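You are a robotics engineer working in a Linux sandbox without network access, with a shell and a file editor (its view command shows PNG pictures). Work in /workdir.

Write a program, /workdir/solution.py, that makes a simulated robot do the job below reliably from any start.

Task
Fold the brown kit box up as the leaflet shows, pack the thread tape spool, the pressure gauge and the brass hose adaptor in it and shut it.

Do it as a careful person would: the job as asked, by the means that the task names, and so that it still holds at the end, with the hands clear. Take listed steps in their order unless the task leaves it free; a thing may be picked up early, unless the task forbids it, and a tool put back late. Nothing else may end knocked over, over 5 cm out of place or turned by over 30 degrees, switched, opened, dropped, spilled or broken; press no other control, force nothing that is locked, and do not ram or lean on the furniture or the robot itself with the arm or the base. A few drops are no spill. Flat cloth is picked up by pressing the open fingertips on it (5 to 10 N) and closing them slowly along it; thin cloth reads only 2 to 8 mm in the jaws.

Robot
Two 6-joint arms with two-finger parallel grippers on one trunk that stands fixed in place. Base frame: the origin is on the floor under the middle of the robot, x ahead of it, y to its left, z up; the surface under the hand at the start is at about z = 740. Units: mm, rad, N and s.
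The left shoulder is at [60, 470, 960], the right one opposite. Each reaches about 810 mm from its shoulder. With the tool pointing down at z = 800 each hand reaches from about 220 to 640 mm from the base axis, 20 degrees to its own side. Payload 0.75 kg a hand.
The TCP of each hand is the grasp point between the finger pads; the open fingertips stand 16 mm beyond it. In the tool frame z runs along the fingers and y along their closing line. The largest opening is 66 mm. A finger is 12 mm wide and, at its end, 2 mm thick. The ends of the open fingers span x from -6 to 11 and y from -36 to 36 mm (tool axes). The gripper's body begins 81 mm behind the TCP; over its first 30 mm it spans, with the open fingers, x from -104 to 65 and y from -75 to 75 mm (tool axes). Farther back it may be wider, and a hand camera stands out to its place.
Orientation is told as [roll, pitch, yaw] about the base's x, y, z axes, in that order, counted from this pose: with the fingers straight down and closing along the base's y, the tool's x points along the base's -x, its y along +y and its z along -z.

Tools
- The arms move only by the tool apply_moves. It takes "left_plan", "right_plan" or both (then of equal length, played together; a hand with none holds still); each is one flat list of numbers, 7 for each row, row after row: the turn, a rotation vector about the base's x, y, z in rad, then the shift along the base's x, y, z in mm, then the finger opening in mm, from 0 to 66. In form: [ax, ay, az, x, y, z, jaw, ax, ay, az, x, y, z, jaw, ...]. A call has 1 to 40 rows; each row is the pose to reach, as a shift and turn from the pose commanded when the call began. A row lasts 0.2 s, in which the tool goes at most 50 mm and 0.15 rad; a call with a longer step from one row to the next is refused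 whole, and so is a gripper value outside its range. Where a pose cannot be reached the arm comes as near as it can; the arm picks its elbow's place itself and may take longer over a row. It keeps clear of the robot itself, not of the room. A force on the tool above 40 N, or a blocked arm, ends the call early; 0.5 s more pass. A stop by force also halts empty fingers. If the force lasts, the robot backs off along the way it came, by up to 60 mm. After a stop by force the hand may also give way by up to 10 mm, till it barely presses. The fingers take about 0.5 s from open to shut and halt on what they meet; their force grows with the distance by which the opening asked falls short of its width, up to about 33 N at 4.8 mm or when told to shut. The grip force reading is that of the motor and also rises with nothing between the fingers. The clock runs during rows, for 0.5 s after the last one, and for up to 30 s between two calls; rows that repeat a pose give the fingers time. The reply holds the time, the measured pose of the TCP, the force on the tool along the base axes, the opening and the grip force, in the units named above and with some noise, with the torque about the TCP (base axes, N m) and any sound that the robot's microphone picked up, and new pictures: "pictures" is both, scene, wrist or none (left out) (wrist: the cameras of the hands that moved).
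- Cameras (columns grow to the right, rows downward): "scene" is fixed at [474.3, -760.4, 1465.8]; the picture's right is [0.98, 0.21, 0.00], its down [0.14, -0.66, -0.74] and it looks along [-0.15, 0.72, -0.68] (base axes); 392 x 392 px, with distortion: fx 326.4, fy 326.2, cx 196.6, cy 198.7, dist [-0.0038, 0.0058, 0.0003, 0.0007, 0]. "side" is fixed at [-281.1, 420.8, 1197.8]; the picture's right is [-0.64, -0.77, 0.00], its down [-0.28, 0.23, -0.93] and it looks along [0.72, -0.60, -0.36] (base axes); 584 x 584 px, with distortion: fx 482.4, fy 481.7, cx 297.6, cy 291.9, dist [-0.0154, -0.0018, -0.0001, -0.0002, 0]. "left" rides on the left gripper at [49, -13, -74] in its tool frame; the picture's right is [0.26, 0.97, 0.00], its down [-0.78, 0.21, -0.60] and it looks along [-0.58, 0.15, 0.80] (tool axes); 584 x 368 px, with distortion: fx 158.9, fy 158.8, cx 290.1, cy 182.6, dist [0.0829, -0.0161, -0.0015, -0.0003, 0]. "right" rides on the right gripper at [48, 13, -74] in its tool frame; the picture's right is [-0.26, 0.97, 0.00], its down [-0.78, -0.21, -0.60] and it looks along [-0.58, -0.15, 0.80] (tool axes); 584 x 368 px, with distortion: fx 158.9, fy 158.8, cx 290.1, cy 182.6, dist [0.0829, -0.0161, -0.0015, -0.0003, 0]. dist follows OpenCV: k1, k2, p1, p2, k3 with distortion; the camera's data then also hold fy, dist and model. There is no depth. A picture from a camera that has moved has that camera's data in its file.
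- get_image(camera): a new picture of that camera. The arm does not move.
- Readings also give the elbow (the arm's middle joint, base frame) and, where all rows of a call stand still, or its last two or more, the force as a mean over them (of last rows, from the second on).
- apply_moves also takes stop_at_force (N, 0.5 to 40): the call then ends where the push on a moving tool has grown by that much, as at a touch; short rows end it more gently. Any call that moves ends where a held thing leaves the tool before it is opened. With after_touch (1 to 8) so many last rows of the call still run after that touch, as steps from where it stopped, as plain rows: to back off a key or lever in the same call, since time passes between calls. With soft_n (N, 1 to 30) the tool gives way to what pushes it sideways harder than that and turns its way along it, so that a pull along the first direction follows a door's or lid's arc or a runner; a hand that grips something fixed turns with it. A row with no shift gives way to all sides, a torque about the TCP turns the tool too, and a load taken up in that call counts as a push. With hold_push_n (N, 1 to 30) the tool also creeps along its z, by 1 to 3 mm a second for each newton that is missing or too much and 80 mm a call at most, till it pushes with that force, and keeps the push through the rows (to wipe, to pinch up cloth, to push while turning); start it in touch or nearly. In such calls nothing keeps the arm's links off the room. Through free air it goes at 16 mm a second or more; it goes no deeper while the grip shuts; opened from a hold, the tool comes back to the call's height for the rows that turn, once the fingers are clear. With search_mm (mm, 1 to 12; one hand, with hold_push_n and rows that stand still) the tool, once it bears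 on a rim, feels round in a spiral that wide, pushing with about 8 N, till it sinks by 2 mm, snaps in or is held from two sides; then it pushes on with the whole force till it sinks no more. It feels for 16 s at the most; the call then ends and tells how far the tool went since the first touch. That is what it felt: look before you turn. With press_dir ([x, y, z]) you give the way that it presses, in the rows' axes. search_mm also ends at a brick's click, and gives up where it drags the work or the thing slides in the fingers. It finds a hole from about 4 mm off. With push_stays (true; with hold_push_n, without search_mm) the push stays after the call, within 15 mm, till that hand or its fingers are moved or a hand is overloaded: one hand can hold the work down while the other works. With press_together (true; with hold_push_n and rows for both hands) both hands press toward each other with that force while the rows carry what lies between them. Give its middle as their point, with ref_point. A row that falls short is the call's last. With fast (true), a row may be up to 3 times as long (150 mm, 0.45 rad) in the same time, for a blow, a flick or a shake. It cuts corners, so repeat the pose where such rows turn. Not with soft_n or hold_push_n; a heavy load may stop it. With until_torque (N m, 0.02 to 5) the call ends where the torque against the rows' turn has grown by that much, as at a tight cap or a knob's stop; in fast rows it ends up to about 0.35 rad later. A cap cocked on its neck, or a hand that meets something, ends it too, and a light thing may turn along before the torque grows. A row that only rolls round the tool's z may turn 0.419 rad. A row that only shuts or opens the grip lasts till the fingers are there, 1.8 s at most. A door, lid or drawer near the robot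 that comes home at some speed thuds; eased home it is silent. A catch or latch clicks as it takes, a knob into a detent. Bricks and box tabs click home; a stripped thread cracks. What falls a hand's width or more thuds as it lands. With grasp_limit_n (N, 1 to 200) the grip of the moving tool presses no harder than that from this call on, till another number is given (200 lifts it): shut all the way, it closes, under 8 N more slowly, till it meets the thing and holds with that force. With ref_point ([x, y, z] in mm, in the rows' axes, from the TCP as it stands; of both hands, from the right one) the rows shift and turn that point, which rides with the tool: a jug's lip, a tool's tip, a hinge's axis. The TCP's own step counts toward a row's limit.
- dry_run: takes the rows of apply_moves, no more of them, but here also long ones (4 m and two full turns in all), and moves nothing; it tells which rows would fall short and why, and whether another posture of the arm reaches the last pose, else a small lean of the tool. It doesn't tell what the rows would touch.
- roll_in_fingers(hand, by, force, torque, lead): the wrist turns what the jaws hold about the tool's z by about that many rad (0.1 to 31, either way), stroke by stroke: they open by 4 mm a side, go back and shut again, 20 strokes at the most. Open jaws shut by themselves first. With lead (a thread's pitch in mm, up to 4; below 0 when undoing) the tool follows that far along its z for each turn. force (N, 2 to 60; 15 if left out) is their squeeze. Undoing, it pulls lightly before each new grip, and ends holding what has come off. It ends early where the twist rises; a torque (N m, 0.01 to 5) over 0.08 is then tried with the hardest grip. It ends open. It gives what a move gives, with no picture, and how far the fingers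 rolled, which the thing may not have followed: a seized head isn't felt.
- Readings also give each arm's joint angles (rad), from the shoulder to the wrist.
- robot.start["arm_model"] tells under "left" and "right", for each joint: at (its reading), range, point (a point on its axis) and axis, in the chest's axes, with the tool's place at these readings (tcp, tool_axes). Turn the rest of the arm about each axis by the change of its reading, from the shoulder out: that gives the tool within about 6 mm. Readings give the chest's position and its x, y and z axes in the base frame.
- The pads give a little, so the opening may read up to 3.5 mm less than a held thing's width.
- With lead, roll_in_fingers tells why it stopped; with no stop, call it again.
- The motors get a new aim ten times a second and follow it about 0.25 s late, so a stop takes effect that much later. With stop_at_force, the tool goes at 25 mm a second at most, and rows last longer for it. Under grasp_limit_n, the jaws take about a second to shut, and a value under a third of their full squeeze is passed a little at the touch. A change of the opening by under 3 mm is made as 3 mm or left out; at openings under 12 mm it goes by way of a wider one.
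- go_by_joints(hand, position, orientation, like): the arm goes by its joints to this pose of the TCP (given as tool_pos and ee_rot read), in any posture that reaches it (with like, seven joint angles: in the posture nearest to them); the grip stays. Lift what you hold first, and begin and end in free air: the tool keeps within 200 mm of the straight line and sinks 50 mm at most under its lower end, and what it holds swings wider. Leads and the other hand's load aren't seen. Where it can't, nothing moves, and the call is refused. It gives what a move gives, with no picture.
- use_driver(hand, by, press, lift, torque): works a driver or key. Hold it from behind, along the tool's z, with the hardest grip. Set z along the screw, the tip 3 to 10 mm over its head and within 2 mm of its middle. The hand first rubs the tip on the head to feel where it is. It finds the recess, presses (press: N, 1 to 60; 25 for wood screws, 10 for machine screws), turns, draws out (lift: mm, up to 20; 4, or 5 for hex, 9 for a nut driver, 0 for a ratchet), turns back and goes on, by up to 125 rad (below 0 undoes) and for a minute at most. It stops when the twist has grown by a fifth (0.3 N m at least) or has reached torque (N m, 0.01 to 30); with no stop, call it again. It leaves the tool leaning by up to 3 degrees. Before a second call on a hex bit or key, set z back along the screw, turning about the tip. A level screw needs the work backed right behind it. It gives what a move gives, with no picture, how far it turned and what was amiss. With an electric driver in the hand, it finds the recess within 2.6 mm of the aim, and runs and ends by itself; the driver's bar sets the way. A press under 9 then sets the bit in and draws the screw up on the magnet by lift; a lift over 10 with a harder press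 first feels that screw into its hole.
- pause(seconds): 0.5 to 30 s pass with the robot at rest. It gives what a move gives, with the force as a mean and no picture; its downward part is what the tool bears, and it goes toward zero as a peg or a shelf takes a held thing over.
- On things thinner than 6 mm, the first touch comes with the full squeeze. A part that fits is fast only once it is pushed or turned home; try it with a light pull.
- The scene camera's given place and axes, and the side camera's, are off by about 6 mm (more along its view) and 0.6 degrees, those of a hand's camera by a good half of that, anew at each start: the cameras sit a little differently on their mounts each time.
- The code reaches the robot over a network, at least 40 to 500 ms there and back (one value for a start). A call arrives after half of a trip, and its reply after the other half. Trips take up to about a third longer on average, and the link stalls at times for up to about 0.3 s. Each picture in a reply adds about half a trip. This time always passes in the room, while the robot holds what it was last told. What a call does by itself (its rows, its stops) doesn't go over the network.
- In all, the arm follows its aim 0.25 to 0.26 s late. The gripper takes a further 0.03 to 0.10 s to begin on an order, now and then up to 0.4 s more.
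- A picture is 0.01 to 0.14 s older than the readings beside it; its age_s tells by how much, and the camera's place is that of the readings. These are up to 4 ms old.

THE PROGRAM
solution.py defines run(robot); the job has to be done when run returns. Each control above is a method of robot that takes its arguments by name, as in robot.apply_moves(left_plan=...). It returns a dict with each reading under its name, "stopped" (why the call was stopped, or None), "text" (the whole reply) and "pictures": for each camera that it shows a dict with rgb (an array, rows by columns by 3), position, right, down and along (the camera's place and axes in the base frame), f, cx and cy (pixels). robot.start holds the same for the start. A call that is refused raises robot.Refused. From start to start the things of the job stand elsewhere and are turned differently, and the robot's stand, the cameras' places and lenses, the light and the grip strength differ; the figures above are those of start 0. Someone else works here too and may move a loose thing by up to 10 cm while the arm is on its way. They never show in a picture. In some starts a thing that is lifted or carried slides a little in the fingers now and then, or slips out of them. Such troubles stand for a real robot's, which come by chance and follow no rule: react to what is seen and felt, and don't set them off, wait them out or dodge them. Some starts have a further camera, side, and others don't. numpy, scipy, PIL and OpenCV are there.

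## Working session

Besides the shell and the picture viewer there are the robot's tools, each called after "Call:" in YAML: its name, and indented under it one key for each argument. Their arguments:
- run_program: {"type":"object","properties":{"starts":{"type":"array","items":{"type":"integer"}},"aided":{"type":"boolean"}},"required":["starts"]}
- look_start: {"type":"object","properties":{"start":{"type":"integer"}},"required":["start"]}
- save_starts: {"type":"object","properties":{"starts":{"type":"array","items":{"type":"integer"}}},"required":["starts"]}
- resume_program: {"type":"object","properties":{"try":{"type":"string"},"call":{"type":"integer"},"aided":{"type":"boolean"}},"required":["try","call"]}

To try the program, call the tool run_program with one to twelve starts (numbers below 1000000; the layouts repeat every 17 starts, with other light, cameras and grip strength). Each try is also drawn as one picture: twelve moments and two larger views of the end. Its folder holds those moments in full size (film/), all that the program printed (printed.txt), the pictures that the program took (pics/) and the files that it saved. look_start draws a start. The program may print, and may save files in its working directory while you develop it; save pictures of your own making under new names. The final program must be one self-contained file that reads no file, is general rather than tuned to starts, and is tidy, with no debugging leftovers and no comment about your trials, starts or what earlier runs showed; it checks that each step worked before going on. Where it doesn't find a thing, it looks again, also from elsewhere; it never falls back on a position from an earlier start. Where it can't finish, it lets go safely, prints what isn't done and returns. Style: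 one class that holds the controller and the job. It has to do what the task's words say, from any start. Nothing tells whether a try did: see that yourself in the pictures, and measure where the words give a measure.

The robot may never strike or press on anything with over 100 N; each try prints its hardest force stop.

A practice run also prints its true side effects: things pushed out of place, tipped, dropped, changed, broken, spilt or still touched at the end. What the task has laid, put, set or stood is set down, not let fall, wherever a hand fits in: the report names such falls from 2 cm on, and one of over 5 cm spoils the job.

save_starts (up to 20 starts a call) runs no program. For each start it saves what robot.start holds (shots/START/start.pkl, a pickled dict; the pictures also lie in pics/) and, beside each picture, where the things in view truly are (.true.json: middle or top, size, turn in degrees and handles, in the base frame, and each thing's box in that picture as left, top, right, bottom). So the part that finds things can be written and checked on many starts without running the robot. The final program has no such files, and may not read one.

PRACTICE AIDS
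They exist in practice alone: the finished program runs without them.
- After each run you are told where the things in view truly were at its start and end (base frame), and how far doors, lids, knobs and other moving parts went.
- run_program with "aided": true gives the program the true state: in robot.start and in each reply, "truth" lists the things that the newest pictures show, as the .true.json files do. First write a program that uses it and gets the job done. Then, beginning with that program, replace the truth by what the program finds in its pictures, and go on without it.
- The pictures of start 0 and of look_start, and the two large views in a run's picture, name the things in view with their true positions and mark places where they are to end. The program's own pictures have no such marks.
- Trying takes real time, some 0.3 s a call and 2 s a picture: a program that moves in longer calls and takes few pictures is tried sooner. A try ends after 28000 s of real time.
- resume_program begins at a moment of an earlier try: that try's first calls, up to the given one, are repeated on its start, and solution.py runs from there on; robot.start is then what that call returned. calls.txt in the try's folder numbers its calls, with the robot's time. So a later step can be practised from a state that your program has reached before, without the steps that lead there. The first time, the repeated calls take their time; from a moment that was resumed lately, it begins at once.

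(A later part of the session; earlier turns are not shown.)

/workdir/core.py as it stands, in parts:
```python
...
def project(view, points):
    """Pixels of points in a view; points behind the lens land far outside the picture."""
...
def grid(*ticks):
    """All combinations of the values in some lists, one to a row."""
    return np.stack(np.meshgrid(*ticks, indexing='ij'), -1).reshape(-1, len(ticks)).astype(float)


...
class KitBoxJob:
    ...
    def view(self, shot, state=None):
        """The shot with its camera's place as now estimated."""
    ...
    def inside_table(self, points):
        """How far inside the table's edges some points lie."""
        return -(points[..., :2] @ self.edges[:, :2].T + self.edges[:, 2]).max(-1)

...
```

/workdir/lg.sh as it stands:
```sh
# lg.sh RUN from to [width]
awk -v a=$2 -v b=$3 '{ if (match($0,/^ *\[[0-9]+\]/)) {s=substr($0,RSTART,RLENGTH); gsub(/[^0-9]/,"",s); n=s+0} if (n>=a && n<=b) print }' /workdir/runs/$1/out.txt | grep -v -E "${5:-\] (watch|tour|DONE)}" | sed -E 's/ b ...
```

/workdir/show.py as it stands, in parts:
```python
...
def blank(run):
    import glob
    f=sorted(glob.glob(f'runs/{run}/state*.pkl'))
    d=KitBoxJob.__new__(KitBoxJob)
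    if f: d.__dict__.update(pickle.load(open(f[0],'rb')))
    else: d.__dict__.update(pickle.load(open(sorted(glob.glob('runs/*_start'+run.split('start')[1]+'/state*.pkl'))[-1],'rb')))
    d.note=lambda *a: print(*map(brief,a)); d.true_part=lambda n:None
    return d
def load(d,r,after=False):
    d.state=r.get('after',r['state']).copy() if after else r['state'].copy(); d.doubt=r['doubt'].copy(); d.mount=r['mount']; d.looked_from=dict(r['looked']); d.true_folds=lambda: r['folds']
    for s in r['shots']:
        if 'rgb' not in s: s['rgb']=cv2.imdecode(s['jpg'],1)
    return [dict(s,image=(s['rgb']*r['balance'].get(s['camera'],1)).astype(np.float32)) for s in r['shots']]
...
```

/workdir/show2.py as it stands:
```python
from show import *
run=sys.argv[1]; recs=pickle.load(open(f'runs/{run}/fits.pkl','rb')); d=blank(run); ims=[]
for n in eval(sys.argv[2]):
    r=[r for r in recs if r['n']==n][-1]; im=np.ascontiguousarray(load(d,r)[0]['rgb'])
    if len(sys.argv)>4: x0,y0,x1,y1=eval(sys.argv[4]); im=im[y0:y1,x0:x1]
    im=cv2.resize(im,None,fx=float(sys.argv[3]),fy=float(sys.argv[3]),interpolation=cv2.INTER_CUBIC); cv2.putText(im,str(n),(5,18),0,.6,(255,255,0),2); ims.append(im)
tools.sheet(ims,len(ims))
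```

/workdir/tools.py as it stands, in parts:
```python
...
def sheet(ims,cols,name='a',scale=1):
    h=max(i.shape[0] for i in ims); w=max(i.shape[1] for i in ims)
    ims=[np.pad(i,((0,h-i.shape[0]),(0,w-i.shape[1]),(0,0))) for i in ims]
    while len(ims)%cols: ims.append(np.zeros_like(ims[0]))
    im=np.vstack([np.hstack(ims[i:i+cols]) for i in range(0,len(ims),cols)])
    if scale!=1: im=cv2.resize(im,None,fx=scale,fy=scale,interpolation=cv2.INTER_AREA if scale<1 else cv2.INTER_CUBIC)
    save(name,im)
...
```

View /workdir/v/a.png

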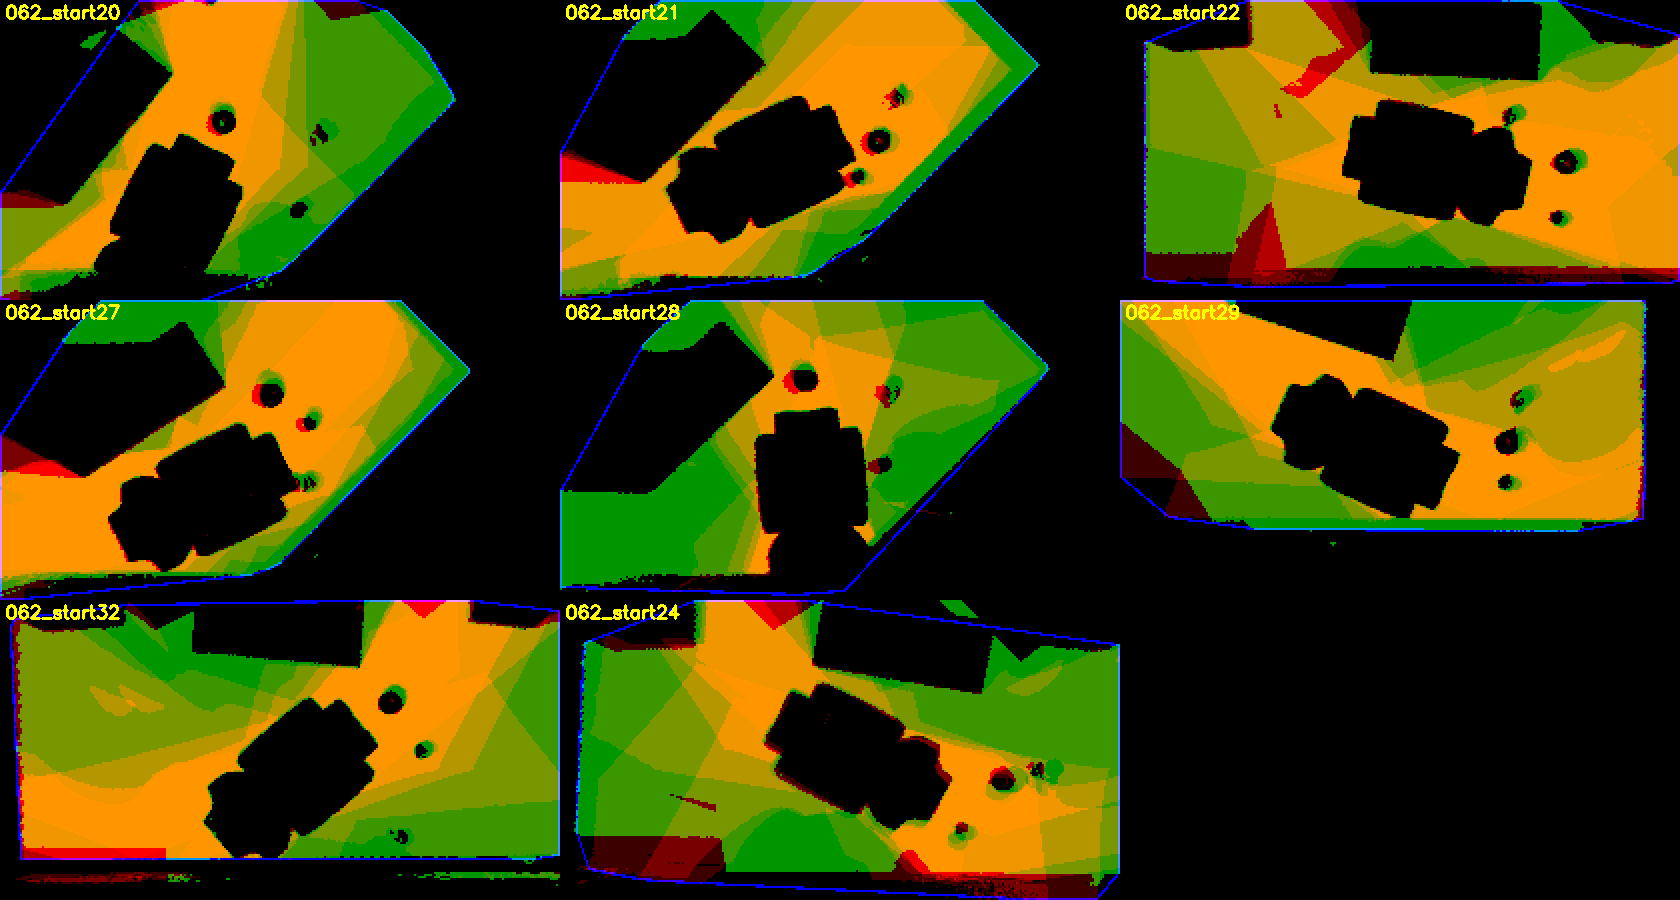

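```bash
cd /workdir; cat > t23.py <<'E'
from show import *
run='062_start21'; recs=pickle.load(open(f'runs/{run}/fits.pkl','rb')); d=blank(run); ims=[]
rs=[r for r in recs if r['n'] in (247,249)]
for r in rs[:2]:
    for s in load(d,r):
        v=d.view(s); im=cv2.resize(np.ascontiguousarray(s['rgb']),None,fx=1.3,fy=1.3)
        cells=grid(np.arange(100,850,2.),np.arange(-650,750,2.),[TABLE]); ins=d.inside_table(cells)
        for lev,c in ((0,(255,0,0)),(42,(255,255,0))):
            for p in project(v,cells[abs(ins-lev)<.5]):
                if np.isfinite(p).all() and abs(p).max()<2000: cv2.circle(im,tuple(int(x) for x in p*1.3),1,c,-1)
        p=project(v,np.array([[682,-380,TABLE]]))[0]; cv2.circle(im,tuple(int(x) for x in p*1.3),5,(255,0,255),1)
        ims.append(im)
tools.sheet(ims,3)
E
python3 t23.py
```

```text
(no output)
```

View /workdir/v/a.png

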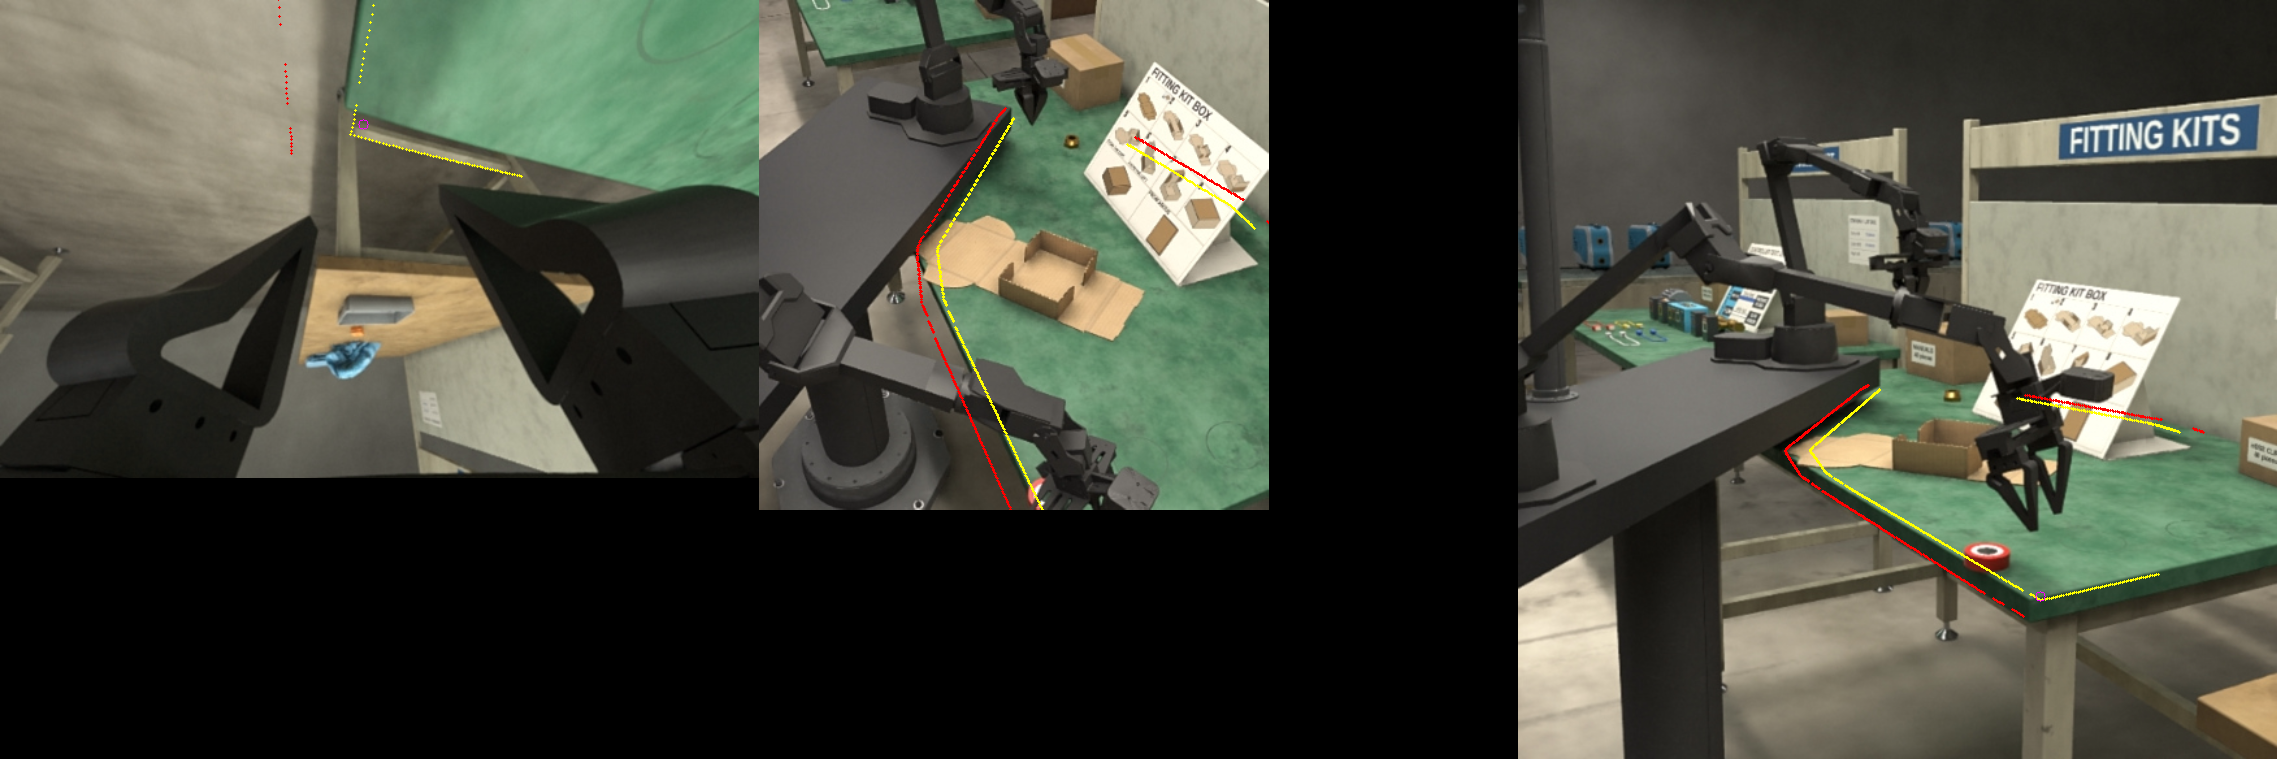

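```bash
cd /workdir; cat part_motion.py; sh lg.sh 062_start27 179 290 200 '\] (tour|DONE|part|carry)' | head -90
```

```text
class KitBoxJob:
    """The controller of both arms, what they see, and the job."""

    def __init__(self, robot):
        self.robot = robot
        self.reading = dict(robot.start)
        self.fixed = [c for c in ('scene', 'side') if c in robot.start['pictures']]
        chest = np.array(robot.start['chest position'])
        self.shoulder = {h: chest + robot.start['arm_model'][h]['point'][1] for h in HANDS}
        self.state, self.doubt = np.zeros(len(SPREAD)), np.diag(SPREAD ** 2)
        self.state[SLOT['box']] = 420, 100, 0
        self.mount, self.looked_from, self.balance = {}, {}, {}
        self.aim = {h: self.joints(h) for h in HANDS}
        self.command = {h: (DOWN, self.read_pose(h)[1]) for h in HANDS}
        self.jaw = {h: float(np.clip(self.reading[h + '_opening'], 0, 66)) for h in HANDS}
        self.load = {h: np.zeros(3) for h in HANDS}
        self.drift = {h: np.zeros(6) for h in HANDS}
        self.lag = {h: np.r_[0, 0, -9, np.zeros(3), 0, -.005, -.004, 0, 0, 0, -.015, 0, PLAY] for h in HANDS}
        self.lag_doubt = {h: np.diag(np.r_[[3.0] * 3, [.002] * 3, [.008] * 6, .015, .015, PLAY * .25] ** 2)
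                          for h in HANDS}
        self.obstacles, self.clutter, self.edges = np.zeros((0, 3)), np.zeros((0, 3)), np.array([[0, 0, -1e3]])
        self.parts, self.packed, self.stuck, self.packers = {}, set(), set(), []
        self.holder, self.carrier, self.heard, self.arm_gap = None, None, '', 6
        self.tries, self.done, self.mishaps = Counter(), [], {h: [] for h in HANDS}

    # ---- the arms -------------------------------------------------------------------------

    def arm_pose(self, hand, q):
        """Tool axes, TCP, elbow and wrist at joint angles q, as the robot reckons them."""
        waist = about(2, q[..., 0])
        elbow = self.shoulder[hand] + waist @ about(1, q[..., 1]) @ UPPER
        forearm = waist @ about(1, q[..., 1] + q[..., 2])
        wrist = elbow + forearm[..., 2] * FORE
        axes = forearm @ about(2, q[..., 3]) @ about(1, q[..., 4]) @ about(2, q[..., 5])
        return axes, wrist + axes[..., 2] * HAND, elbow, wrist

    def arm_joints(self, hand, axes, tcp):
        """The inverse of arm_pose, elbow up; a pose too far away puts the elbow past its limit."""
        w = tcp - axes[..., 2] * HAND - self.shoulder[hand]
        far, upper, bend = np.linalg.norm(w, axis=-1), np.linalg.norm(UPPER), np.arctan2(UPPER[0], UPPER[2])
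        q0 = np.arctan2(w[..., 1], w[..., 0])
        inner = np.arccos(np.clip((far ** 2 - upper ** 2 - FORE ** 2) / (2 * upper * FORE), -1, 1))
        q1 = (np.arctan2(np.hypot(w[..., 0], w[..., 1]), w[..., 2]) - bend
              - np.arctan2(FORE * np.sin(inner), upper + FORE * np.cos(inner)))
        q2 = inner + bend - np.maximum(far - upper - FORE + 1, 0)
        m = np.swapaxes(about(2, q0) @ about(1, q1 + q2), -1, -2) @ axes
        return np.stack([q0, q1, q2, np.arctan2(m[..., 1, 2], m[..., 0, 2]), np.arccos(np.clip(m[..., 2, 2], -1, 1)),
                         np.arctan2(m[..., 2, 1], -m[..., 2, 0])], -1)

    def jacobian(self, hand, q):
        axes, tcp, elbow, wrist = self.arm_pose(hand, q)
        waist = about(2, q[..., 0])
        forearm = waist @ about(1, q[..., 1] + q[..., 2])
        spin = np.stack([waist[..., 2], waist[..., 1], waist[..., 1], forearm[..., 2],
                         (forearm @ about(2, q[..., 3]))[..., 1], axes[..., 2]], -2)
        levers = np.stack([tcp - self.shoulder[hand]] * 2 + [tcp - elbow] + [tcp - wrist] * 3, -2)
        return np.swapaxes(np.concatenate([np.cross(spin, levers), spin], -1), -1, -2)

    def read_pose(self, hand):
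        axes = Rotation.from_euler('xyz', self.reading[hand + '_ee_rot']).as_matrix() @ DOWN
        return axes, np.array(self.reading[hand + '_tool_pos'], float)

    def joints(self, hand):
        return self.arm_joints(hand, *self.read_pose(hand))

    def pose(self, hand, q=None, state=None):
        """Where the hand truly is (tool axes, fingertips) when its joints read q."""
        state = self.state if state is None else state
        error, here = state[SLOT[hand]], state[SLOT[hand + ' here']]
        axes, tcp = self.arm_pose(hand, (self.joints(hand) if q is None else q) + error[:6])[:2]
        return axes @ turn(error[12:] + here[3:]), tcp + axes @ (TIP + error[9:12]) + error[6:9] + here[:3]

    def joints_for(self, hand, axes, tip):
        """The inverse of pose."""
        error, here = self.state[SLOT[hand]], self.state[SLOT[hand + ' here']]
        axes = axes @ turn(error[12:] + here[3:]).T
        return self.arm_joints(hand, axes, tip - axes @ (TIP + error[9:12]) - error[6:9] - here[:3]) - error[:6]

    def lag_terms(self, hand, q, drift):
        """How the command has to lead the tool, per coefficient: offset, sag and friction."""
        J = self.jacobian(hand, q)
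        _, _, elbow, wrist = self.arm_pose(hand, q)
        lever = [np.hypot(*(wrist - self.shoulder[hand])[:2]) / 500, np.hypot(*(wrist - elbow)[:2]) / 300]
        return np.hstack([np.eye(6), J, J[:, 1:3] * lever, J * drift]), J

    def rows_along(self, hand, stops, step=25.0):
        """Rows (joints, jaw, force) on straight lines through stops: (axes, tip, jaw, force), None to keep."""
        now = (*self.pose(hand, self.aim[hand]), self.jaw[hand], self.load[hand])
        rows = []
        for stop in stops:
            to = tuple(a if b is None else b for a, b in zip(now, (*stop, None, None, None, None)))
            swing = turn_of(to[0] @ now[0].T)
            count = max(1, np.linalg.norm(to[1] - now[1]) / step, np.linalg.norm(swing) / min(.11, step / 90),
                        np.linalg.norm(to[3] - now[3]) / 3)
            for t in np.linspace(0, 1, int(np.ceil(count)) + 1)[1:]:
                tip, jaw, force = (a + (b - a) * t for a, b in zip(now[1:], to[1:]))
                rows.append((self.joints_for(hand, turn(swing * t) @ now[0], tip), jaw, force))
            now = to
        return rows

    def commands(self, hand, rows):
        """The poses to command so that a hand follows some rows, each with the state that it leaves."""
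        last, drift, (axes, tcp), plan = self.aim[hand], self.drift[hand], self.command[hand], []
        for q, jaw, force in rows:
            if (q < Q_LOW).any() or (q > Q_HIGH).any():
                raise RuntimeError(f'the {hand} arm cannot reach a pose')
            drift, last = np.clip(drift + (q - last) / .002, -1, 1), q
            terms, J = self.lag_terms(hand, q, drift)
            lead = terms @ self.lag[hand] + J @ (J[:3].T @ force / STIFF)
            want = self.arm_pose(hand, q)
            swing, shift = turn_of(turn(lead[3:]) @ want[0] @ axes.T), want[1] + lead[:3] - tcp
            axes = turn(swing * min(1, .148 / (np.linalg.norm(swing) + 1e-9))) @ axes
            tcp = tcp + shift * min(1, 49 / (np.linalg.norm(shift) + 1e-9))
            plan.append((axes, tcp, jaw, q, drift, force))
        return plan

    def play(self, rows, rest=1, free=True, carrying=False, pictures=None, **options):
        """Run rows for one hand or both; free says that they end touching nothing.

        Card that slips from between the fingers stops the robot too; then the rest of the rows is run.
        """
        count = max(len(own) for own in rows.values()) + rest
        rows = {hand: own + own[-1:] * (count - len(own)) for hand, own in rows.items()}
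        plans = {hand: self.commands(hand, own) for hand, own in rows.items()}
        for first in range(0, count, 40):
            call = dict(options, pictures=pictures) if pictures and first + 40 >= count else dict(options)
            for hand, plan in plans.items():
                axes0, tcp0 = self.command[hand]
                call[hand + '_plan'] = [float(v) for axes, tcp, jaw, *_ in plan[first:first + 40]
                                        for v in (*turn_of(axes @ axes0.T), *(tcp - tcp0), np.clip(jaw, 0, 66))]
            reply = self.take_in(self.robot.apply_moves(**call))
            trouble = reply['stopped'] or ''.join(re.findall(r'out of reach.*', reply['text']))
            row = re.search(r'row (\d+)', trouble)
            done = min(count, first + (int(row[1]) - 1 if row else 40))
            for hand, plan in plans.items():
                if done:
                    axes, tcp, self.jaw[hand], self.aim[hand], self.drift[hand], self.load[hand] = plan[done - 1]
                    self.command[hand] = (axes, tcp)
                if trouble:
                    self.lose_track(hand, bool(reply['stopped']))
            if 'left the tool' in trouble and not carrying:
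                return self.play({hand: own[min(done, count - 1):] for hand, own in rows.items()}, 1, free, False, pictures, **options)
            if trouble:
                self.arm_gap += 8 * ('other arm' in trouble)
                for hand in rows:
                    self.mishaps[hand] += [rows[hand][-1][0]] * (hand in trouble or len(rows) == 1) * ('left the tool' not in trouble)
                raise RuntimeError(f'a move ended early ({trouble})')
        for hand in plans:
            if free and hand != self.holder:
                self.learn_lag(hand)

    def take_in(self, reply):
        self.reading.update(reply)
        self.heard += ''.join(line for line in reply['text'].splitlines() if line.startswith('heard'))
        return reply

    def lose_track(self, hand, backed_off):
        """After a call that ended early the command is known only roughly; a stop makes the hand rest where it is."""
        if backed_off:
            self.aim[hand], self.command[hand] = self.joints(hand), self.read_pose(hand)
            self.drift[hand], self.load[hand] = np.zeros(6), np.zeros(3)
            self.lag[hand][:6] -= self.lag_terms(hand, self.aim[hand], self.drift[hand])[0] @ self.lag[hand]
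        self.lag_doubt[hand][:6, :6] += np.diag([8.0] * 3 + [.02] * 3) ** 2

    def learn_lag(self, hand):
        terms, J = self.lag_terms(hand, self.aim[hand], self.drift[hand])
        miss = J @ (self.aim[hand] - self.joints(hand))
        doubt = self.lag_doubt[hand]
        doubt[:6, :6] += np.diag([.4] * 3 + [.0005] * 3) ** 2
        expected = terms @ doubt @ terms.T + np.diag([.9] * 3 + [.004] * 3) ** 2
        surprise = miss @ np.linalg.solve(expected, miss)
        gain = doubt @ terms.T @ np.linalg.inv(expected * max(1, surprise / 25))
        self.lag[hand] += gain @ miss
        doubt -= gain @ terms @ doubt

    def move(self, hand, stops, step=25.0, **how):
        """Move one hand; a hand that holds the box down leans against the push."""
        rows = {hand: self.rows_along(hand, stops, step)}
        other = OTHER[hand]
        if other == self.holder and not how.get('free', True):
            rows[other] = [(self.aim[other], self.jaw[other], np.r_[-BRACE * force[:2], self.load[other][2]])
                           for _, _, force in rows[hand]]
        self.play(rows, **how)

    def wait(self, seconds):
        self.take_in(self.robot.pause(seconds=seconds))

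[179] watch 117 28.1 (-2.8 -0.7 -0)
[179] measure front ear- 85 15 15 87.8
[179] inspected front ear- l tip (43 -7.1 89.8) miss (2 -0.2 0.3) F (-1.4 8.2 1.9) jaw 0 (0.3 -1.3 -0.1) {front ear-:[87.8 84.9]}
== state 179 fold the front ear- t 493.3 cpu 50
[181] watch 95.5 0.5 (-3.6 0.7 0)
[181] measure front ear+ 85 12.9 12.9 86.2
[181] inspected front ear+ r tip (12.9 6.5 119.6) miss (-2.2 1.4 -1.3) F (-9.9 -3 1.7) jaw 0 (-3.3 -0.3 0.1) {}
== state 181 keep the front ear+ up t 502.9 cpu 51
[183] watch 102.4 1.7 (2.2 -1.2 -0)
[183] measure back ear+ 85 14.1 14.1 85.8
[183] inspected back ear+ l tip (-9.7 25.7 124.2) miss (-1.8 -0 1.2) F (6.1 7.7 1.4) jaw 0 (-0.9 -1.5 -0.2) {}
== state 183 keep the back ear+ up t 513.1 cpu 52
[184] watch 95.2 43.6 (1.7 1.7 0)
[186] search 2.1 2.2 (1.6 -1.6 0)
[186] measure back ear- 85 12.5 12.5 86.6
[186] inspected back ear- l tip (37.3 39.7 85.5) miss (1 -0.5 -0.5) F (0.5 -8.2 -3.6) jaw 0 (-0.7 -1.7 0.1) {}
== state 186 keep the back ear- up t 519 cpu 54
[186] team inf None [None None]
[186] place (396.3 92.3 1) [5.5 [(396.3 123.3 0.7)]] 26
[186] shift left (396.3 92.3 1) (396.3 123.3 0.7)
[187] watch 153.9 13.2 (-0.3 0 -0)
[190] watch 163.5 13.2 (-1.4 -2.8 -0)
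[190] team 4.3 right [15 2616]
[191] watch 80.7 13.2 (-0.2 -0.3 -0)
[194] watch 78.3 9.1 (-2.5 -2.8 -0)
[197] at edge r tip (3.2 -155 1.4) miss (-0.8 2.5 -2.4) F (-15.6 -12 9.2) jaw 31.5 (-2.8 -3.6 0.2) {back:[0.1 -0] lid:[0 -0] side-:[91.9 92.6]}
[199] lifted r tip (-1.7 -106.3 68.4) miss (-5.7 18.5 -7.4) F (0.2 -2.8 -5.4) jaw 30.4 (-2.8 -3.6 0.2) {front:[28 -0] top:[40.1 -0] inner:[11.1 -0]}
[200] measure front 12 -1 -1 8.5
[200] rest r tip (6.9 -194.1 49.6) miss (0.1 -0.5 0.8) F (2.7 1.3 3.3) jaw 29.9 (-3.4 -2.7 -0.7) {front:[8.5 12.8] top:[17.3 -0] inner:[0.2 -0]}
[203] front up r tip (-0.6 -81.4 68.9) miss (-0.6 6.4 1.3) F (-10.7 -2.5 3.7) jaw 55.7 (-3.4 -2.7 -0.7) {front:[81.6 88] top:[30.3 -0] inner:[5.8 -0] front ear+:[89.1 87.4]}
[205] rolled r tip (16.4 -85.3 49) miss (16.4 -37.6 16.6) F (-15.5 -12.1 19.8) jaw 42.3 (-4.4 -3.7 -0.7) {front:[91 50] top:[22.7 48] inner:[-5.8 20] side+:[89.4 90.8] front ear+:[102.9 87.4] front ea
[209] alone r tip (12.8 -61.1 48.8) miss (12.8 -13.4 16.4) F (-4.6 -5 14.3) jaw 43.2 (10.6 -22.7 2.3) {inner:[-0.8 20] front ear+:[93.6 87.4] front ear-:[94 85.2]}
[211] straight r tip (14.8 -55.3 54.8) miss (14.8 -4.2 32) F (-13 -5.9 20.1) jaw 34.5 (10.6 -25.7 2.3) {top:[28.2 48]}
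[214] pinched r tip (1.8 -63 31.3) miss (1.8 1 10.3) F (1 0.4 1.2) jaw 0 (32.6 -50.7 4.3) {front:[60 50] top:[20.4 48] inner:[1.8 48] front ear+:[87.6 87.4] front ear-:[88.7 85.2]}
[216] pushed r tip (-14 -69.3 -0.9) miss (-15.8 -6.3 -29.1) F (0.4 0.5 2.9) jaw 0 (54.6 -78.7 6.3) {front:[36.1 50] top:[17.4 48]}
[218] pushed r tip (-14.1 -69.3 -1.5) miss (-0.1 -0 2.4) F (10.1 2.6 18.7) jaw 0 (55.6 -79.7 7.3) {}
[220] pushed r tip (-13.9 -69.3 -1.6) miss (0.2 0 2.9) F (4.3 1.9 25.2) jaw 0 (55.6 -79.7 7.3) {}
[224] watch 16 253.1 (0 0 0)
[226] search 0.1 1.2 (-79.3 99.6 -0.1)
While trying to lock the front wall: the box has moved.
[231] watch 89 100.5 (-0.2 0.3 -0)
[233] search 1.2 1.3 (-3.1 0 -0)
[240] watch 63.3 107.1 (-4.6 -0.1 -0)
[242] search 1 1.1 (-1.6 -3.1 -0)
[242] measure front 100 4.8 4.8 39.7
[242] inspected front l tip (-11.9 -24.3 215.5) miss (0.6 0.8 -1.7) F (0.7 -0.4 1.8) jaw 0 (0.4 -1.8 0.1) {front:[39.7 101] top:[15.5 54.6] inner:[-0.2 55.5]}
[242] team inf None [None None]
[242] place (312.4 220.2 0.6) [6.2 [(374.4 96.2 0.6)]] 26
[242] shift left (312.4 220.2 0.6) (374.4 96.2 0.6)
[243] watch 85.5 12.5 (0.3 0 -0)
[246] watch 80.5 25.2 (2.2 -0.2 0)
[248] search 1.5 1.5 (-1.6 0 0)
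[248] team 4.1 right [13 2322]
[249] watch 54.3 43.6 (-0 0 -0)
[251] search 1.3 1.3 (-3.1 0 -0)
[254] watch 56.3 78.3 (-2 0.8 -0)
[256] search 0.9 0.9 (-1.6 0 0)
[258] front up r tip (-1.2 -24.3 62.6) miss (-5.7 18.2 5.4) F (-12.6 -5.9 5.3) jaw 66 (-0.6 -2.4 0.3) {top:[22.3 53.9] inner:[2.6 56.1]}
[260] rolled r tip (-7.3 -47.1 20.6) miss (-7.3 0.7 -11.3) F (-10.9 -4.4 1.5) jaw 43 (-0.6 -2.4 0.3) {front:[36 50] top:[17.1 48]}
[264] alone r tip (-6.9 -46.8 20.8) miss (-6.9 1 -11.1) F (-7.9 -3 2) jaw 43 (-0.6 -3.4 0.3) {inner:[0.5 20]}
[266] straight r tip (-3.4 -55.1 16.1) miss (-3.4 -4 -6.7) F (-11.8 -5.1 1.5) jaw 33.8 (0.4 -3.4 0.3) {front:[40 50]}
[269] pinched r tip (-1.4 -64.4 17.2) miss (-1.4 -0.4 -3.8) F (10.6 6.1 -3.2) jaw 0 (0.4 -3.4 0.3) {}
[271] pushed r tip (-8 -66.2 1) miss (-6.6 -1.8 -13.2) F (-3.6 -0.7 20.7) jaw 0 (5.4 2.6 2.3) {front:[35.6 50]}
[273] pushed r tip (-7.3 -64.9 -0.2) miss (0.7 1.3 1.8) F (6.1 3.3 30.1) jaw 0 (5.4 3.6 2.3) {front:[38.6 50]}
[275] pushed r tip (-7.4 -64.8 -0.1) miss (-0.1 0.1 3.1) F (-10 -4.2 28.6) jaw 0 (5.4 3.6 2.3) {}
[279] watch 43.1 184.4 (-4 -5.7 -0)
[281] search 0.3 1.6 (10.9 -32.7 -0)
While trying to lock the front wall: the box has moved.
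[286] watch 128.7 72 (-0 0.2 0)
[288] search 1.9 1.9 (-1.6 -1.6 -0)
```

```bash
cd /workdir; cat part_plan.py; python3 show2.py 062_start27 "[203,205]" 1.3
```

```text
    # ---- keeping clear --------------------------------------------------------------------

    def balls(self, hand, axes, tip, jaw):
        """The centres and radii of balls that fill hand and forearm, for any array of poses."""
        centres, radii = hand_balls(axes, tip, jaw)
        elbow, wrist = (p[..., None, :] for p in self.arm_pose(hand, self.joints_for(hand, axes, tip))[2:])
        return np.concatenate([centres, wrist + (elbow - wrist) * np.array([[.2], [.4], [.65]])], -2), np.r_[radii, 42, 42, 36]

    def body(self, hand):
        """The balls of a hand where it now is, as rows of x, y, z, radius."""
        centres, radii = self.balls(hand, *self.pose(hand), self.jaw[hand])
        return np.c_[centres, radii]

    def swept(self, hand, ways, index):
        """The balls of a hand at all poses of one way of a track."""
        centres, radii = self.balls(hand, ways.axes[index], ways.tips[index], ways.jaw)
        return np.c_[centres.reshape(-1, 3), np.tile(radii, len(centres))]

    def strained(self, hand, ways, index):
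        """The balls of a hand where it is commanded to be while it pushes: the soft joints have to lead."""
        q = self.joints_for(hand, ways.axes[index, 0], ways.tips[index, 0])
        return self.balls(hand, *self.pose(hand, q + ways.push @ self.jacobian(hand, q)[..., :3, :] / STIFF), ways.jaw)

    def part_balls(self, name):
        radius, height = PARTS[name][:2]
        points = ring(radius - 9, height - 10, 8)
        if name == 'gauge':
            points = np.r_[points, ring(STEM - 9, height - 10, 1 if np.isfinite(self.parts[name][2]) else 12)]
        return balls_at(placed(points, np.nan_to_num(self.parts[name])), 10)

    def scenery(self, without=()):
        """Balls on what stands up from the table: the box's panels, the parts and the leaflet."""
        points, _, _, owner = self.rim(self.frames(), 14)
        kept = (points[:, 2] > TABLE + 8) & ~np.isin(np.array(NAMES)[owner], list(without))
        return np.vstack([balls_at(points[kept], 2), balls_at(self.obstacles[:0 if 'leaflet' in without else None], 10),
                          *[self.part_balls(name) for name in self.parts if name not in without]])

    @staticmethod
    def gap(centres, radii, others):
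        if not len(others):
            return np.full(centres.shape[:-2], 1e3)
        centres = (centres - others[0, :3]).astype(np.float32)
        spots = (others[:, :3] - others[0, :3]).astype(np.float32)
        square = (centres ** 2).sum(-1)[..., None] + (spots ** 2).sum(1) - 2 * centres @ spots.T
        return ((np.sqrt(np.maximum(square, 0)) - others[:, 3].astype(np.float32)).min(-1) - radii).min(-1)

    @staticmethod
    def for_fingers(ways, scenery):
        """A track in which the ways are disliked that bring a finger near the scenery."""
        x, y, z = np.moveaxis((scenery[:, :3] - ways.tips[..., None, :]) @ ways.axes, -1, 0)
        y, up = abs(y) - ways.jaw / 2, np.clip(-z, 0, 100)
        gap = (np.max([y - 2 - .42 * up, -y - 3, x - 5 - .2 * up, -x - 5 - .36 * up, z], 0) - scenery[:, 3]).min((1, 2), initial=1e3)
        return ways._replace(dislike=np.where(gap < -3, np.inf, ways.dislike + (np.maximum(12 - gap, 0) / 7) ** 2))

    def room(self, centres, radii, arms, scenery, touching=False):
        """The least gap to the table, the robot's plate, another arm and the scenery, which the fingers may be touching."""
        palm = 2 * len(FINGER_BALLS)
        first = palm if touching else 0
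        plate = np.hypot(np.maximum(centres[..., 0] - PLATE[0], 0), np.maximum(centres[..., 2] - PLATE[1], 0)) - radii
        return np.min([(centres[..., palm:, 2] - radii[palm:]).min(-1) - TABLE, plate.min(-1),
                       self.gap(centres, radii, arms) - self.arm_gap,
                       self.gap(centres[..., first:, :], radii[first:], scenery) + 6 * touching], 0)

    def effort(self, hand, ways):
        """What each way of a track costs the arm's joints; infinite where it can't be followed."""
        q = self.joints_for(hand, ways.axes, ways.tips)
        margin = np.minimum(q - Q_LOW - [0, 0, .48, 0, 0, 0], Q_HIGH - q).min(-2) / [1, .35, .8, 1, .9, 1.3]
        wrist = ways.tips - ways.axes[..., 2] * 218
        able = ((margin.min(-1) > .13) & (abs(np.diff(q, axis=-2, prepend=q[..., :1, :])).max((-1, -2)) < 1.5)
                & ((wrist[..., 0] > PLATE[0] + 40) | (wrist[..., 2] > PLATE[1] + 40)).all(-1))
        cost = ((np.maximum(.5 - margin, 0) ** 2).sum(-1) * 20 + .15 * abs(q[..., 0, :] - self.aim[hand]).max(-1)
                + 4 * likeness(q, self.mishaps[hand]).max(-1))
        return np.where(able, cost + ways.dislike, np.inf)

    def choose(self, hand, ways, scenery, arms=(), limit=np.inf):
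        """The cost and the index of the best way of a track; None for the index if none costs less than the limit."""
        off_table = ((ways.tips[..., 2] < TABLE + 8) & (self.inside_table(ways.tips) < 20)).any(1) & ways.push.any()
        effort = np.where(off_table, np.inf, self.effort(hand, ways))
        order, best = effort.argsort()[:600], (limit, None)
        for some in np.array_split(order, len(order) // 20 + 1):
            if effort[some[0]] >= best[0]:
                break
            centres, radii = self.balls(hand, ways.axes[some], ways.tips[some], ways.jaw)
            near = np.concatenate([centres[:, :centres.shape[1] - ways.alone], self.strained(hand, ways, some)[0][:, None]], 1)
            room = np.minimum(self.room(centres, radii, (), scenery, ways.touching).min(1),
                              self.gap(near, radii, arms).min(1) - self.arm_gap)
            cost = np.where(room < 3, np.inf, effort[some] + (np.maximum(25 - room, 0) / 15) ** 2)
            if cost.min() < best[0]:
                best = cost.min(), int(some[cost.argmin()])
        return best

    def choose_hand(self, ways, scenery, hands=HANDS, limit=np.inf):
        """The cost, the hand and the index of the best way of a track for either hand."""
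        best = limit, None, None
        for hand in hands:
            cost, index = self.choose(hand, ways, scenery, (), best[0])
            if index is not None:
                best = cost, hand, index
        return best

    def plan_team(self, work, helper, hands=HANDS, limit=np.inf):
        """The cost, the working hand and the ways (its own, the other hand's) to do two tracks side by side."""
        scenery, best = self.scenery([*PARTS, *work.takes]), (limit, None, None, None)
        if helper is None:
            return (*self.choose_hand(work, scenery, hands, limit), None)
        for hand in hands:
            team = ((hand, work), (OTHER[hand], helper))
            least = [self.choose(*member, scenery, (), best[0])[0] for member in team]
            for first, tries in ((0, 4), (1, 2)):
                leader, ways = team[first]
                for _ in range(tries):
                    cost, index = self.choose(leader, ways, scenery, (), best[0])
                    if cost + least[1 - first] >= best[0]:
                        break
                    arms = np.r_[self.swept(leader, in_company(ways), index), np.c_[self.strained(leader, ways, index)]]
                    extra, other = self.choose(*team[1 - first], scenery, arms, best[0] - cost)
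                    if other is not None:
                        best = (cost + extra, hand, *((index, other) if first == 0 else (other, index)))
                    ways = ways._replace(dislike=np.where(np.arange(len(ways.dislike)) == index, np.inf, ways.dislike))
        return best

    def footprint(self, places):
        """Points on the outlines of the box's panels when it stands at some places."""
        axes, origin = self.box()
        return placed((self.rim(self.frames(), 22)[0] - origin) @ axes + HALF * Z, places)

    def awkward(self, places):
        """What it costs to have the box at some places, given the table's edges, the robot and the leaflet."""
        points = self.footprint(places)
        base = self.inside_table(placed(np.c_[PANELS['base'][3], np.zeros(4)], places)).min(1)
        overhang = np.maximum(-self.inside_table(points), 0).max(1)
        under = np.maximum(np.where(points[..., 2] > TABLE + 10, PLATE[0] + 25, PLATE[0] - 50) - points[..., 0], 0).max(1)
        gap = self.gap(points, 0, balls_at(self.obstacles[self.obstacles[:, 2] < TABLE + 30], 0))
        return (overhang / 50) ** 2 + (under / 30) ** 2 + (np.maximum(20 - base, 0) / 12) ** 2 + (np.maximum(45 - gap, 0) / 12) ** 2

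    def unhandy(self, places):
        """What it costs, once it is time to pack, that the lid lies between the box and the parts."""
        ways = [unit(self.parts[name][:2] - places[:, :2]) for name in self.parts if name not in self.packed]
        behind = sum(np.maximum((way * about(2, places[:, 2])[:, :2, 1]).sum(1), 0) ** 2 for way in ways)
        return 2.5 * behind * (min(self.folds()['wing+'], self.folds()['wing-']) > 80 and not self.packed) + np.zeros(len(places))

    def bother(self, name):
        """What it costs to have a part in the way."""
        return 0 if name in self.packed else 30 if name in self.stuck else 1

    def in_the_way(self, zone):
        """The parts on the table that touch some balls."""
        return [name for name in self.parts
                if name not in self.packed and self.gap(self.part_balls(name)[:, :3], 10, zone) < 0]

    def zone(self, team, places=()):
        """Balls on the room that some hands (hand, track, index) need, and the box at some places."""
        return np.vstack([balls_at(self.footprint(np.reshape(places, (-1, 3))), 22),
                          *[self.swept(*member) + [0, 0, 0, 14] for member in team if member[2] is not None]])

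    def holding(self, spots, against=np.zeros(3)):
        """The ways to press the card down with the shut fingers at one of some spots (x, y, dislike), against a push."""
        usable = STANCES[:, 2] % 60 == 0
        pairs = grid(range(len(spots)), np.flatnonzero(usable)).astype(int)
        spots = np.array(spots, float)[pairs[:, 0]]
        tips = placed(spots * [1, 1, 0], self.place())[:, None] + np.array([[3], [62]]) * Z
        axes, card = self.box()[0] @ STANCE_AXES[pairs[:, 1]], self.scenery([*PARTS, 'leaflet']) + [0, 0, 0, 3]
        centres, radii = tips[:, :1] + BODY_BALLS[:, :3] @ np.swapaxes(axes, 1, 2), BODY_BALLS[:, 3]
        room = np.minimum(self.gap(centres, radii, card), (centres[..., 2] - radii).min(1) - TABLE)
        dislike = spots[:, 2] + (STANCES[pairs[:, 1], 1] / 60) ** 2 + np.where(room < 9, np.inf, (np.maximum(22 - room, 0) / 9) ** 2)
        return self.for_fingers(track(axes, tips, 0, dislike)._replace(push=-BRACE * against - 18 * Z), card)

    def handles(self):
        """The ways to take hold of the box: by a side that stands, else by pressing on the flat card."""
        options = [(end, y, lean, flip) for end in '+-' if 70 < self.folds()['side' + end] < 110
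                   for y in (-25, -5, 20) for lean in range(-45, 46, 15) for flip in (1, -1)]
        if not options:
            return self.holding([(0, 20, 0), (0, -35, .2), (0, 175, 1)])
        frames, axes, tips = self.frames(), [], []
        for end, y, lean, flip in options:
            sign, (panel, origin) = int(end + '1'), frames['side' + end][:2]
            axes.append(panel @ about(2, np.radians(lean)) @ np.c_[Y * flip * -sign, Z * flip, -sign * X])
            tips.append(origin + panel @ [sign * 117.5, y, 0] + np.array([[0], [50]]) * Z)
        ways = track(np.array(axes), tips, 34, np.array([(lean / 70) ** 2 for _, _, lean, _ in options]))
        return self.for_fingers(ways, self.scenery(('side+', 'side-')))

    def grasps(self, name, place, yaws, leans=(0,)):
        """The ways to have a part that stands at a place between the jaws: down at it, and above it."""
        radius, height = PARTS[name][:2]
        yaw, lean = grid(yaws, np.radians(leans)).T
        axes = about(2, place[2] + yaw - np.pi / 2) @ about(1, lean) @ DOWN
        boxed = self.in_box(place)
        tips = (np.r_[place[:2], TABLE + height / 2 + 2 * HALF * boxed]
                + axes[:, :, 2] * ((height / 2 - 4 - 5 * abs(np.sin(lean))) / np.cos(lean))[:, None])
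        return track(axes, tips[:, None] + np.array([[0], [70]]) * Z, min(66, 2 * radius + 26 - 18 * boxed), (lean / .5) ** 2)

    def in_box(self, place):
        return bool((abs(((np.r_[place[:2], 0] - self.box()[1]) @ self.box()[0])[:2]) < (80, 62)).all())

    def plan_shift(self, handles, start, goal, limit=np.inf):
        """The cost, the hand, the track and its index for taking the box from place to place by one of its handles."""
        steps = [carried(handles, self.place(), place) for place in np.linspace(start, goal, 3)]
        ways = handles._replace(axes=np.concatenate([s.axes for s in steps], 1), tips=np.concatenate([s.tips for s in steps], 1))
        cost, hand, index = self.choose_hand(ways, balls_at(self.obstacles, 10), HANDS, limit)
        return cost, hand, ways, index

    def box_map(self, handles):
        """A grid of places for the box, what it costs to get to and to be at each, and the place before it on the way."""
        start = self.place()
        ticks = [s + 31 * np.arange(min(0, (low - s) // 31), max(0, (high - s) // 31) + 1)
                 for s, low, high in zip(start, (335, -240), (585, 320))]
        ticks.append(start[2] + np.arange(24 if handles.jaw else 1) * np.pi / 12)
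        places, shape = grid(*ticks), [len(t) for t in ticks]
        awkward, points = self.awkward(places), self.footprint(places)
        few = self.some_ways(handles, 40)
        grip = np.min([self.effort(hand, carried(few, start, places)).min(1) for hand in HANDS], 0)
        crowd = sum(self.bother(name) * (self.gap(points, 22, balls_at(np.r_[place[:2], TABLE], PARTS[name][0])) < 0)
                    for name, place in self.parts.items())
        toll = 1 + 2 * awkward + np.minimum(grip, 50) / 4 + crowd
        cells, links = grid(*map(range, shape)).astype(int), []
        for step in grid(*[(-1, 0, 1)] * 3).astype(int):
            near = np.flatnonzero(((cells + step >= 0) & (cells + step < shape))[:, :2].all(1))
            far = np.ravel_multi_index((cells[near] + step).T, shape, 'wrap')
            links.append((np.linalg.norm(step * [.1, .1, .15]) * (toll[near] + toll[far]) / 2, near, far))
        lengths, near, far = np.concatenate(links, 1)
        graph = coo_matrix((lengths, (near.astype(int), far.astype(int))), shape=(len(places),) * 2)
        way, before = dijkstra(graph, indices=abs(places - start).sum(1).argmin(), return_predecessors=True)
        return places, way + (way > 0) + awkward + self.unhandy(places), before

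    @staticmethod
    def some_ways(ways, count, usable=True):
        """A sample of the ways of a track, at their first pose only."""
        order = np.random.default_rng(0).permutation(np.flatnonzero(np.isfinite(ways.dislike) & usable))[:count]
        return track(ways.axes[order, :1], ways.tips[order, :1], ways.jaw, ways.dislike[order])

    def team_costs(self, work, helper, hands, places):
        """A quick guess at what two tracks side by side cost with the box at each of many places."""
        def clash(others):
            centres, radii = hand_balls(others.axes[:, 0], others.tips[:, 0], others.jaw)
            gaps = np.array([self.gap(centres[:, 9:], radii[9:], np.c_[c[:, 9:].reshape(-1, 3), np.tile(radii[9:], len(c))])
                             for c in hand_balls(*in_company(work)[:3])[0]])
            return np.where(gaps < self.arm_gap + 3, np.inf, (np.maximum(40 - gaps, 0) / 25) ** 2)

        if helper is not None:
            helper = self.some_ways(helper, 1500)
            helper = self.some_ways(helper, 300, np.isfinite(clash(helper)).mean(0) > .2)
            clashes = clash(helper)
        costs = np.full(len(places), np.inf)
        for hand in hands:
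            own = self.effort(hand, carried(work, self.place(), places))
            able = own.min(1) < 12
            if helper is not None and able.any():
                other = self.effort(OTHER[hand], carried(helper, self.place(), places[able]))
                own[able] += np.array([(other + row).min(1, initial=np.inf) for row in clashes]).T * .8
            costs[able] = np.minimum(costs[able], own[able].min(1))
        return costs

    def legs(self, handles, path):
        """Split a path of places into straight moves that one hand each can make: (start, goal, hand, track, index)."""
        out = []
        while len(path) > 1:
            for i in range(len(path) - 1, 0, -1):
                if self.awkward(np.linspace(path[0], path[i], 9)).max() < self.awkward(path[:i + 1]).max() + .5:
                    _, *mover = self.plan_shift(handles, path[0], path[i], 7 if i > 1 else np.inf)
                    if mover[0]:
                        break
            else:
                return []
            out.append((path[0], path[i], *mover))
            path = path[i:]
        return out

    def better_place(self, work, helper, hands, limit):
        """Where the box should go for a step, if that and the way there cost less than a limit.

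        Gives the cost, the places to move it to one after the other, and the room that all this needs.
        """
        start, handles = self.place(), self.handles()
        places, cost, before = self.box_map(handles)
        bound = np.full(len(places), np.inf)
        near = (cost < min(limit, 40)) & (before >= 0)
        if near.any():
            bound[near] = cost[near] + self.team_costs(work, helper, hands, places[near])
        best = limit, [], None
        for count, i in enumerate(bound.argsort()):
            if bound[i] >= best[0] or count > (25 if best[1] else 250):
                break
            there = [ways and carried(ways, start, places[i]) for ways in (work, helper)]
            self.state[SLOT['box']] = places[i]
            total, hand, *indices = self.plan_team(*there, hands, best[0] - cost[i])
            self.state[SLOT['box']] = start
            if hand:
                path = [i]
                while before[path[0]] >= 0:
                    path.insert(0, before[path[0]])
                legs = self.legs(handles, np.c_[places[path, :2], np.unwrap(places[path, 2])])
                if legs:
                    zone = self.zone([*zip((hand, OTHER[hand]), there, indices), *[leg[2:] for leg in legs]],
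                                     [np.linspace(*leg[:2], 12) for leg in legs])
                    total += cost[i] + .5 * (len(legs) - 1) + .7 * sum(map(self.bother, self.in_the_way(zone)))
                    if total < best[0]:
                        best = total, [leg[1] for leg in legs], zone
        self.note('place', start, best[:2], count)
        return best

    def joint_line(self, hand, a, b):
        """Rows on the straight line between two postures."""
        tools, tcps = self.arm_pose(hand, np.linspace(a, b, 9))[:2]
        swings = np.linalg.norm(turn_of(tools[1:] @ np.swapaxes(tools[:-1], 1, 2)), axis=1)
        count = 8 * max(np.linalg.norm(np.diff(tcps, axis=0), axis=1).max() / 36, swings.max() / .125)
        return np.linspace(a, b, int(count) + 2)[1:]

    def route(self, hand, axes, tip, jaw):
        """Rows that lead through free air to a pose, over and around what is in the way; None if there are none."""
        arms, scenery = self.body(OTHER[hand]), self.scenery()

        def room(q):
            tools, tips = self.pose(hand, q)
            return np.minimum(self.room(*self.balls(hand, tools, tips, jaw), arms, scenery), tips[:, 2] - TABLE - 10), tips

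        ends = [self.pose(hand, self.aim[hand]), (axes, tip)]
        shifts = [Z * 40, Z * 90, Z * 160, *(about(2, np.arange(6) * np.pi / 3) @ [90, 0, 70])]
        poses = ends + [self.parking(hand)] + [(a, p + s) for a, p in ends for s in shifts + [a[:, 2] * -60]]
        stops = np.array([self.joints_for(hand, *pose) for pose in poses])
        able = ((stops > Q_LOW) & (stops < Q_HIGH)).all(1)
        if not able[1]:
            return None
        able[0] = True
        stops = stops[able]
        at_ends, places = room(stops[:2])
        cost, lines = np.linalg.norm(stops - stops[:, None], axis=2) * 5 + 1, {}
        while True:
            before, legs, node = dijkstra(cost, indices=0, return_predecessors=True)[1], [], 1
            while node > 0:
                legs.insert(0, (before[node], node))
                node = before[node]
            if node < 0:
                return None
            if all(leg in lines for leg in legs):
                return np.concatenate([lines[leg] for leg in legs])
            for leg in set(legs) - set(lines):
                lines[leg] = self.joint_line(hand, *stops[list(leg)])
                gaps, tips = room(lines[leg])
                wanted = np.minimum(22, (at_ends - 2 + .25 * np.linalg.norm(tips[:, None] - places, axis=2)).min(1))
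                short = (wanted - gaps).clip(0).max()
                blocked = (gaps < np.minimum(wanted, 6) - 4).any()
                cost[leg] = np.inf if blocked else len(lines[leg]) + 1 + short ** 2 / 4

    def travel(self, hand, axes, tip, jaw, **how):
        rows = self.route(hand, axes, tip, max(jaw, self.jaw[hand]))
        if rows is None:
            raise RuntimeError(f'no free way for the {hand} hand')
        self.play({hand: [(q, jaw, np.zeros(3)) for q in rows]}, **how)

    @staticmethod
    def parking(hand):
        side = 1 if hand == 'left' else -1
        return leaning(-45 * side, 10, -45 * side), np.array([320.0, 350 * side, TABLE + 210])

    def viewpoints(self, hand, keys, ranges, sight, known):
        """Poses from which a hand's camera sees some points, best along a line of sight and unlike known postures."""
        eye = self.mount[hand][1]
        axes = np.tile(STANCE_AXES, (len(ranges), 1, 1))
        far = np.repeat(ranges, len(STANCE_AXES))
        tips = keys.mean(0) - apply(axes, eye + unit(np.array([-.1, 0, 1])) * far[:, None])
        rays = (keys - (tips + axes @ eye)[:, None]) @ axes
        seen = (abs(rays[..., 0] / rays[..., 2] + .11) < .31) & (abs(rays[..., 1] / rays[..., 2]) < 1.2)
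        dislike = (5 * (1 - seen.mean(1)) + far / 200 + 8 * (1 - axes[:, :, 2] @ sight)
                   + 4 * likeness(self.joints_for(hand, axes, tips), known))
        return track(axes, tips[:, None], 0, np.where(tips[:, 2] > TABLE + 70, dislike, np.inf), False)
```

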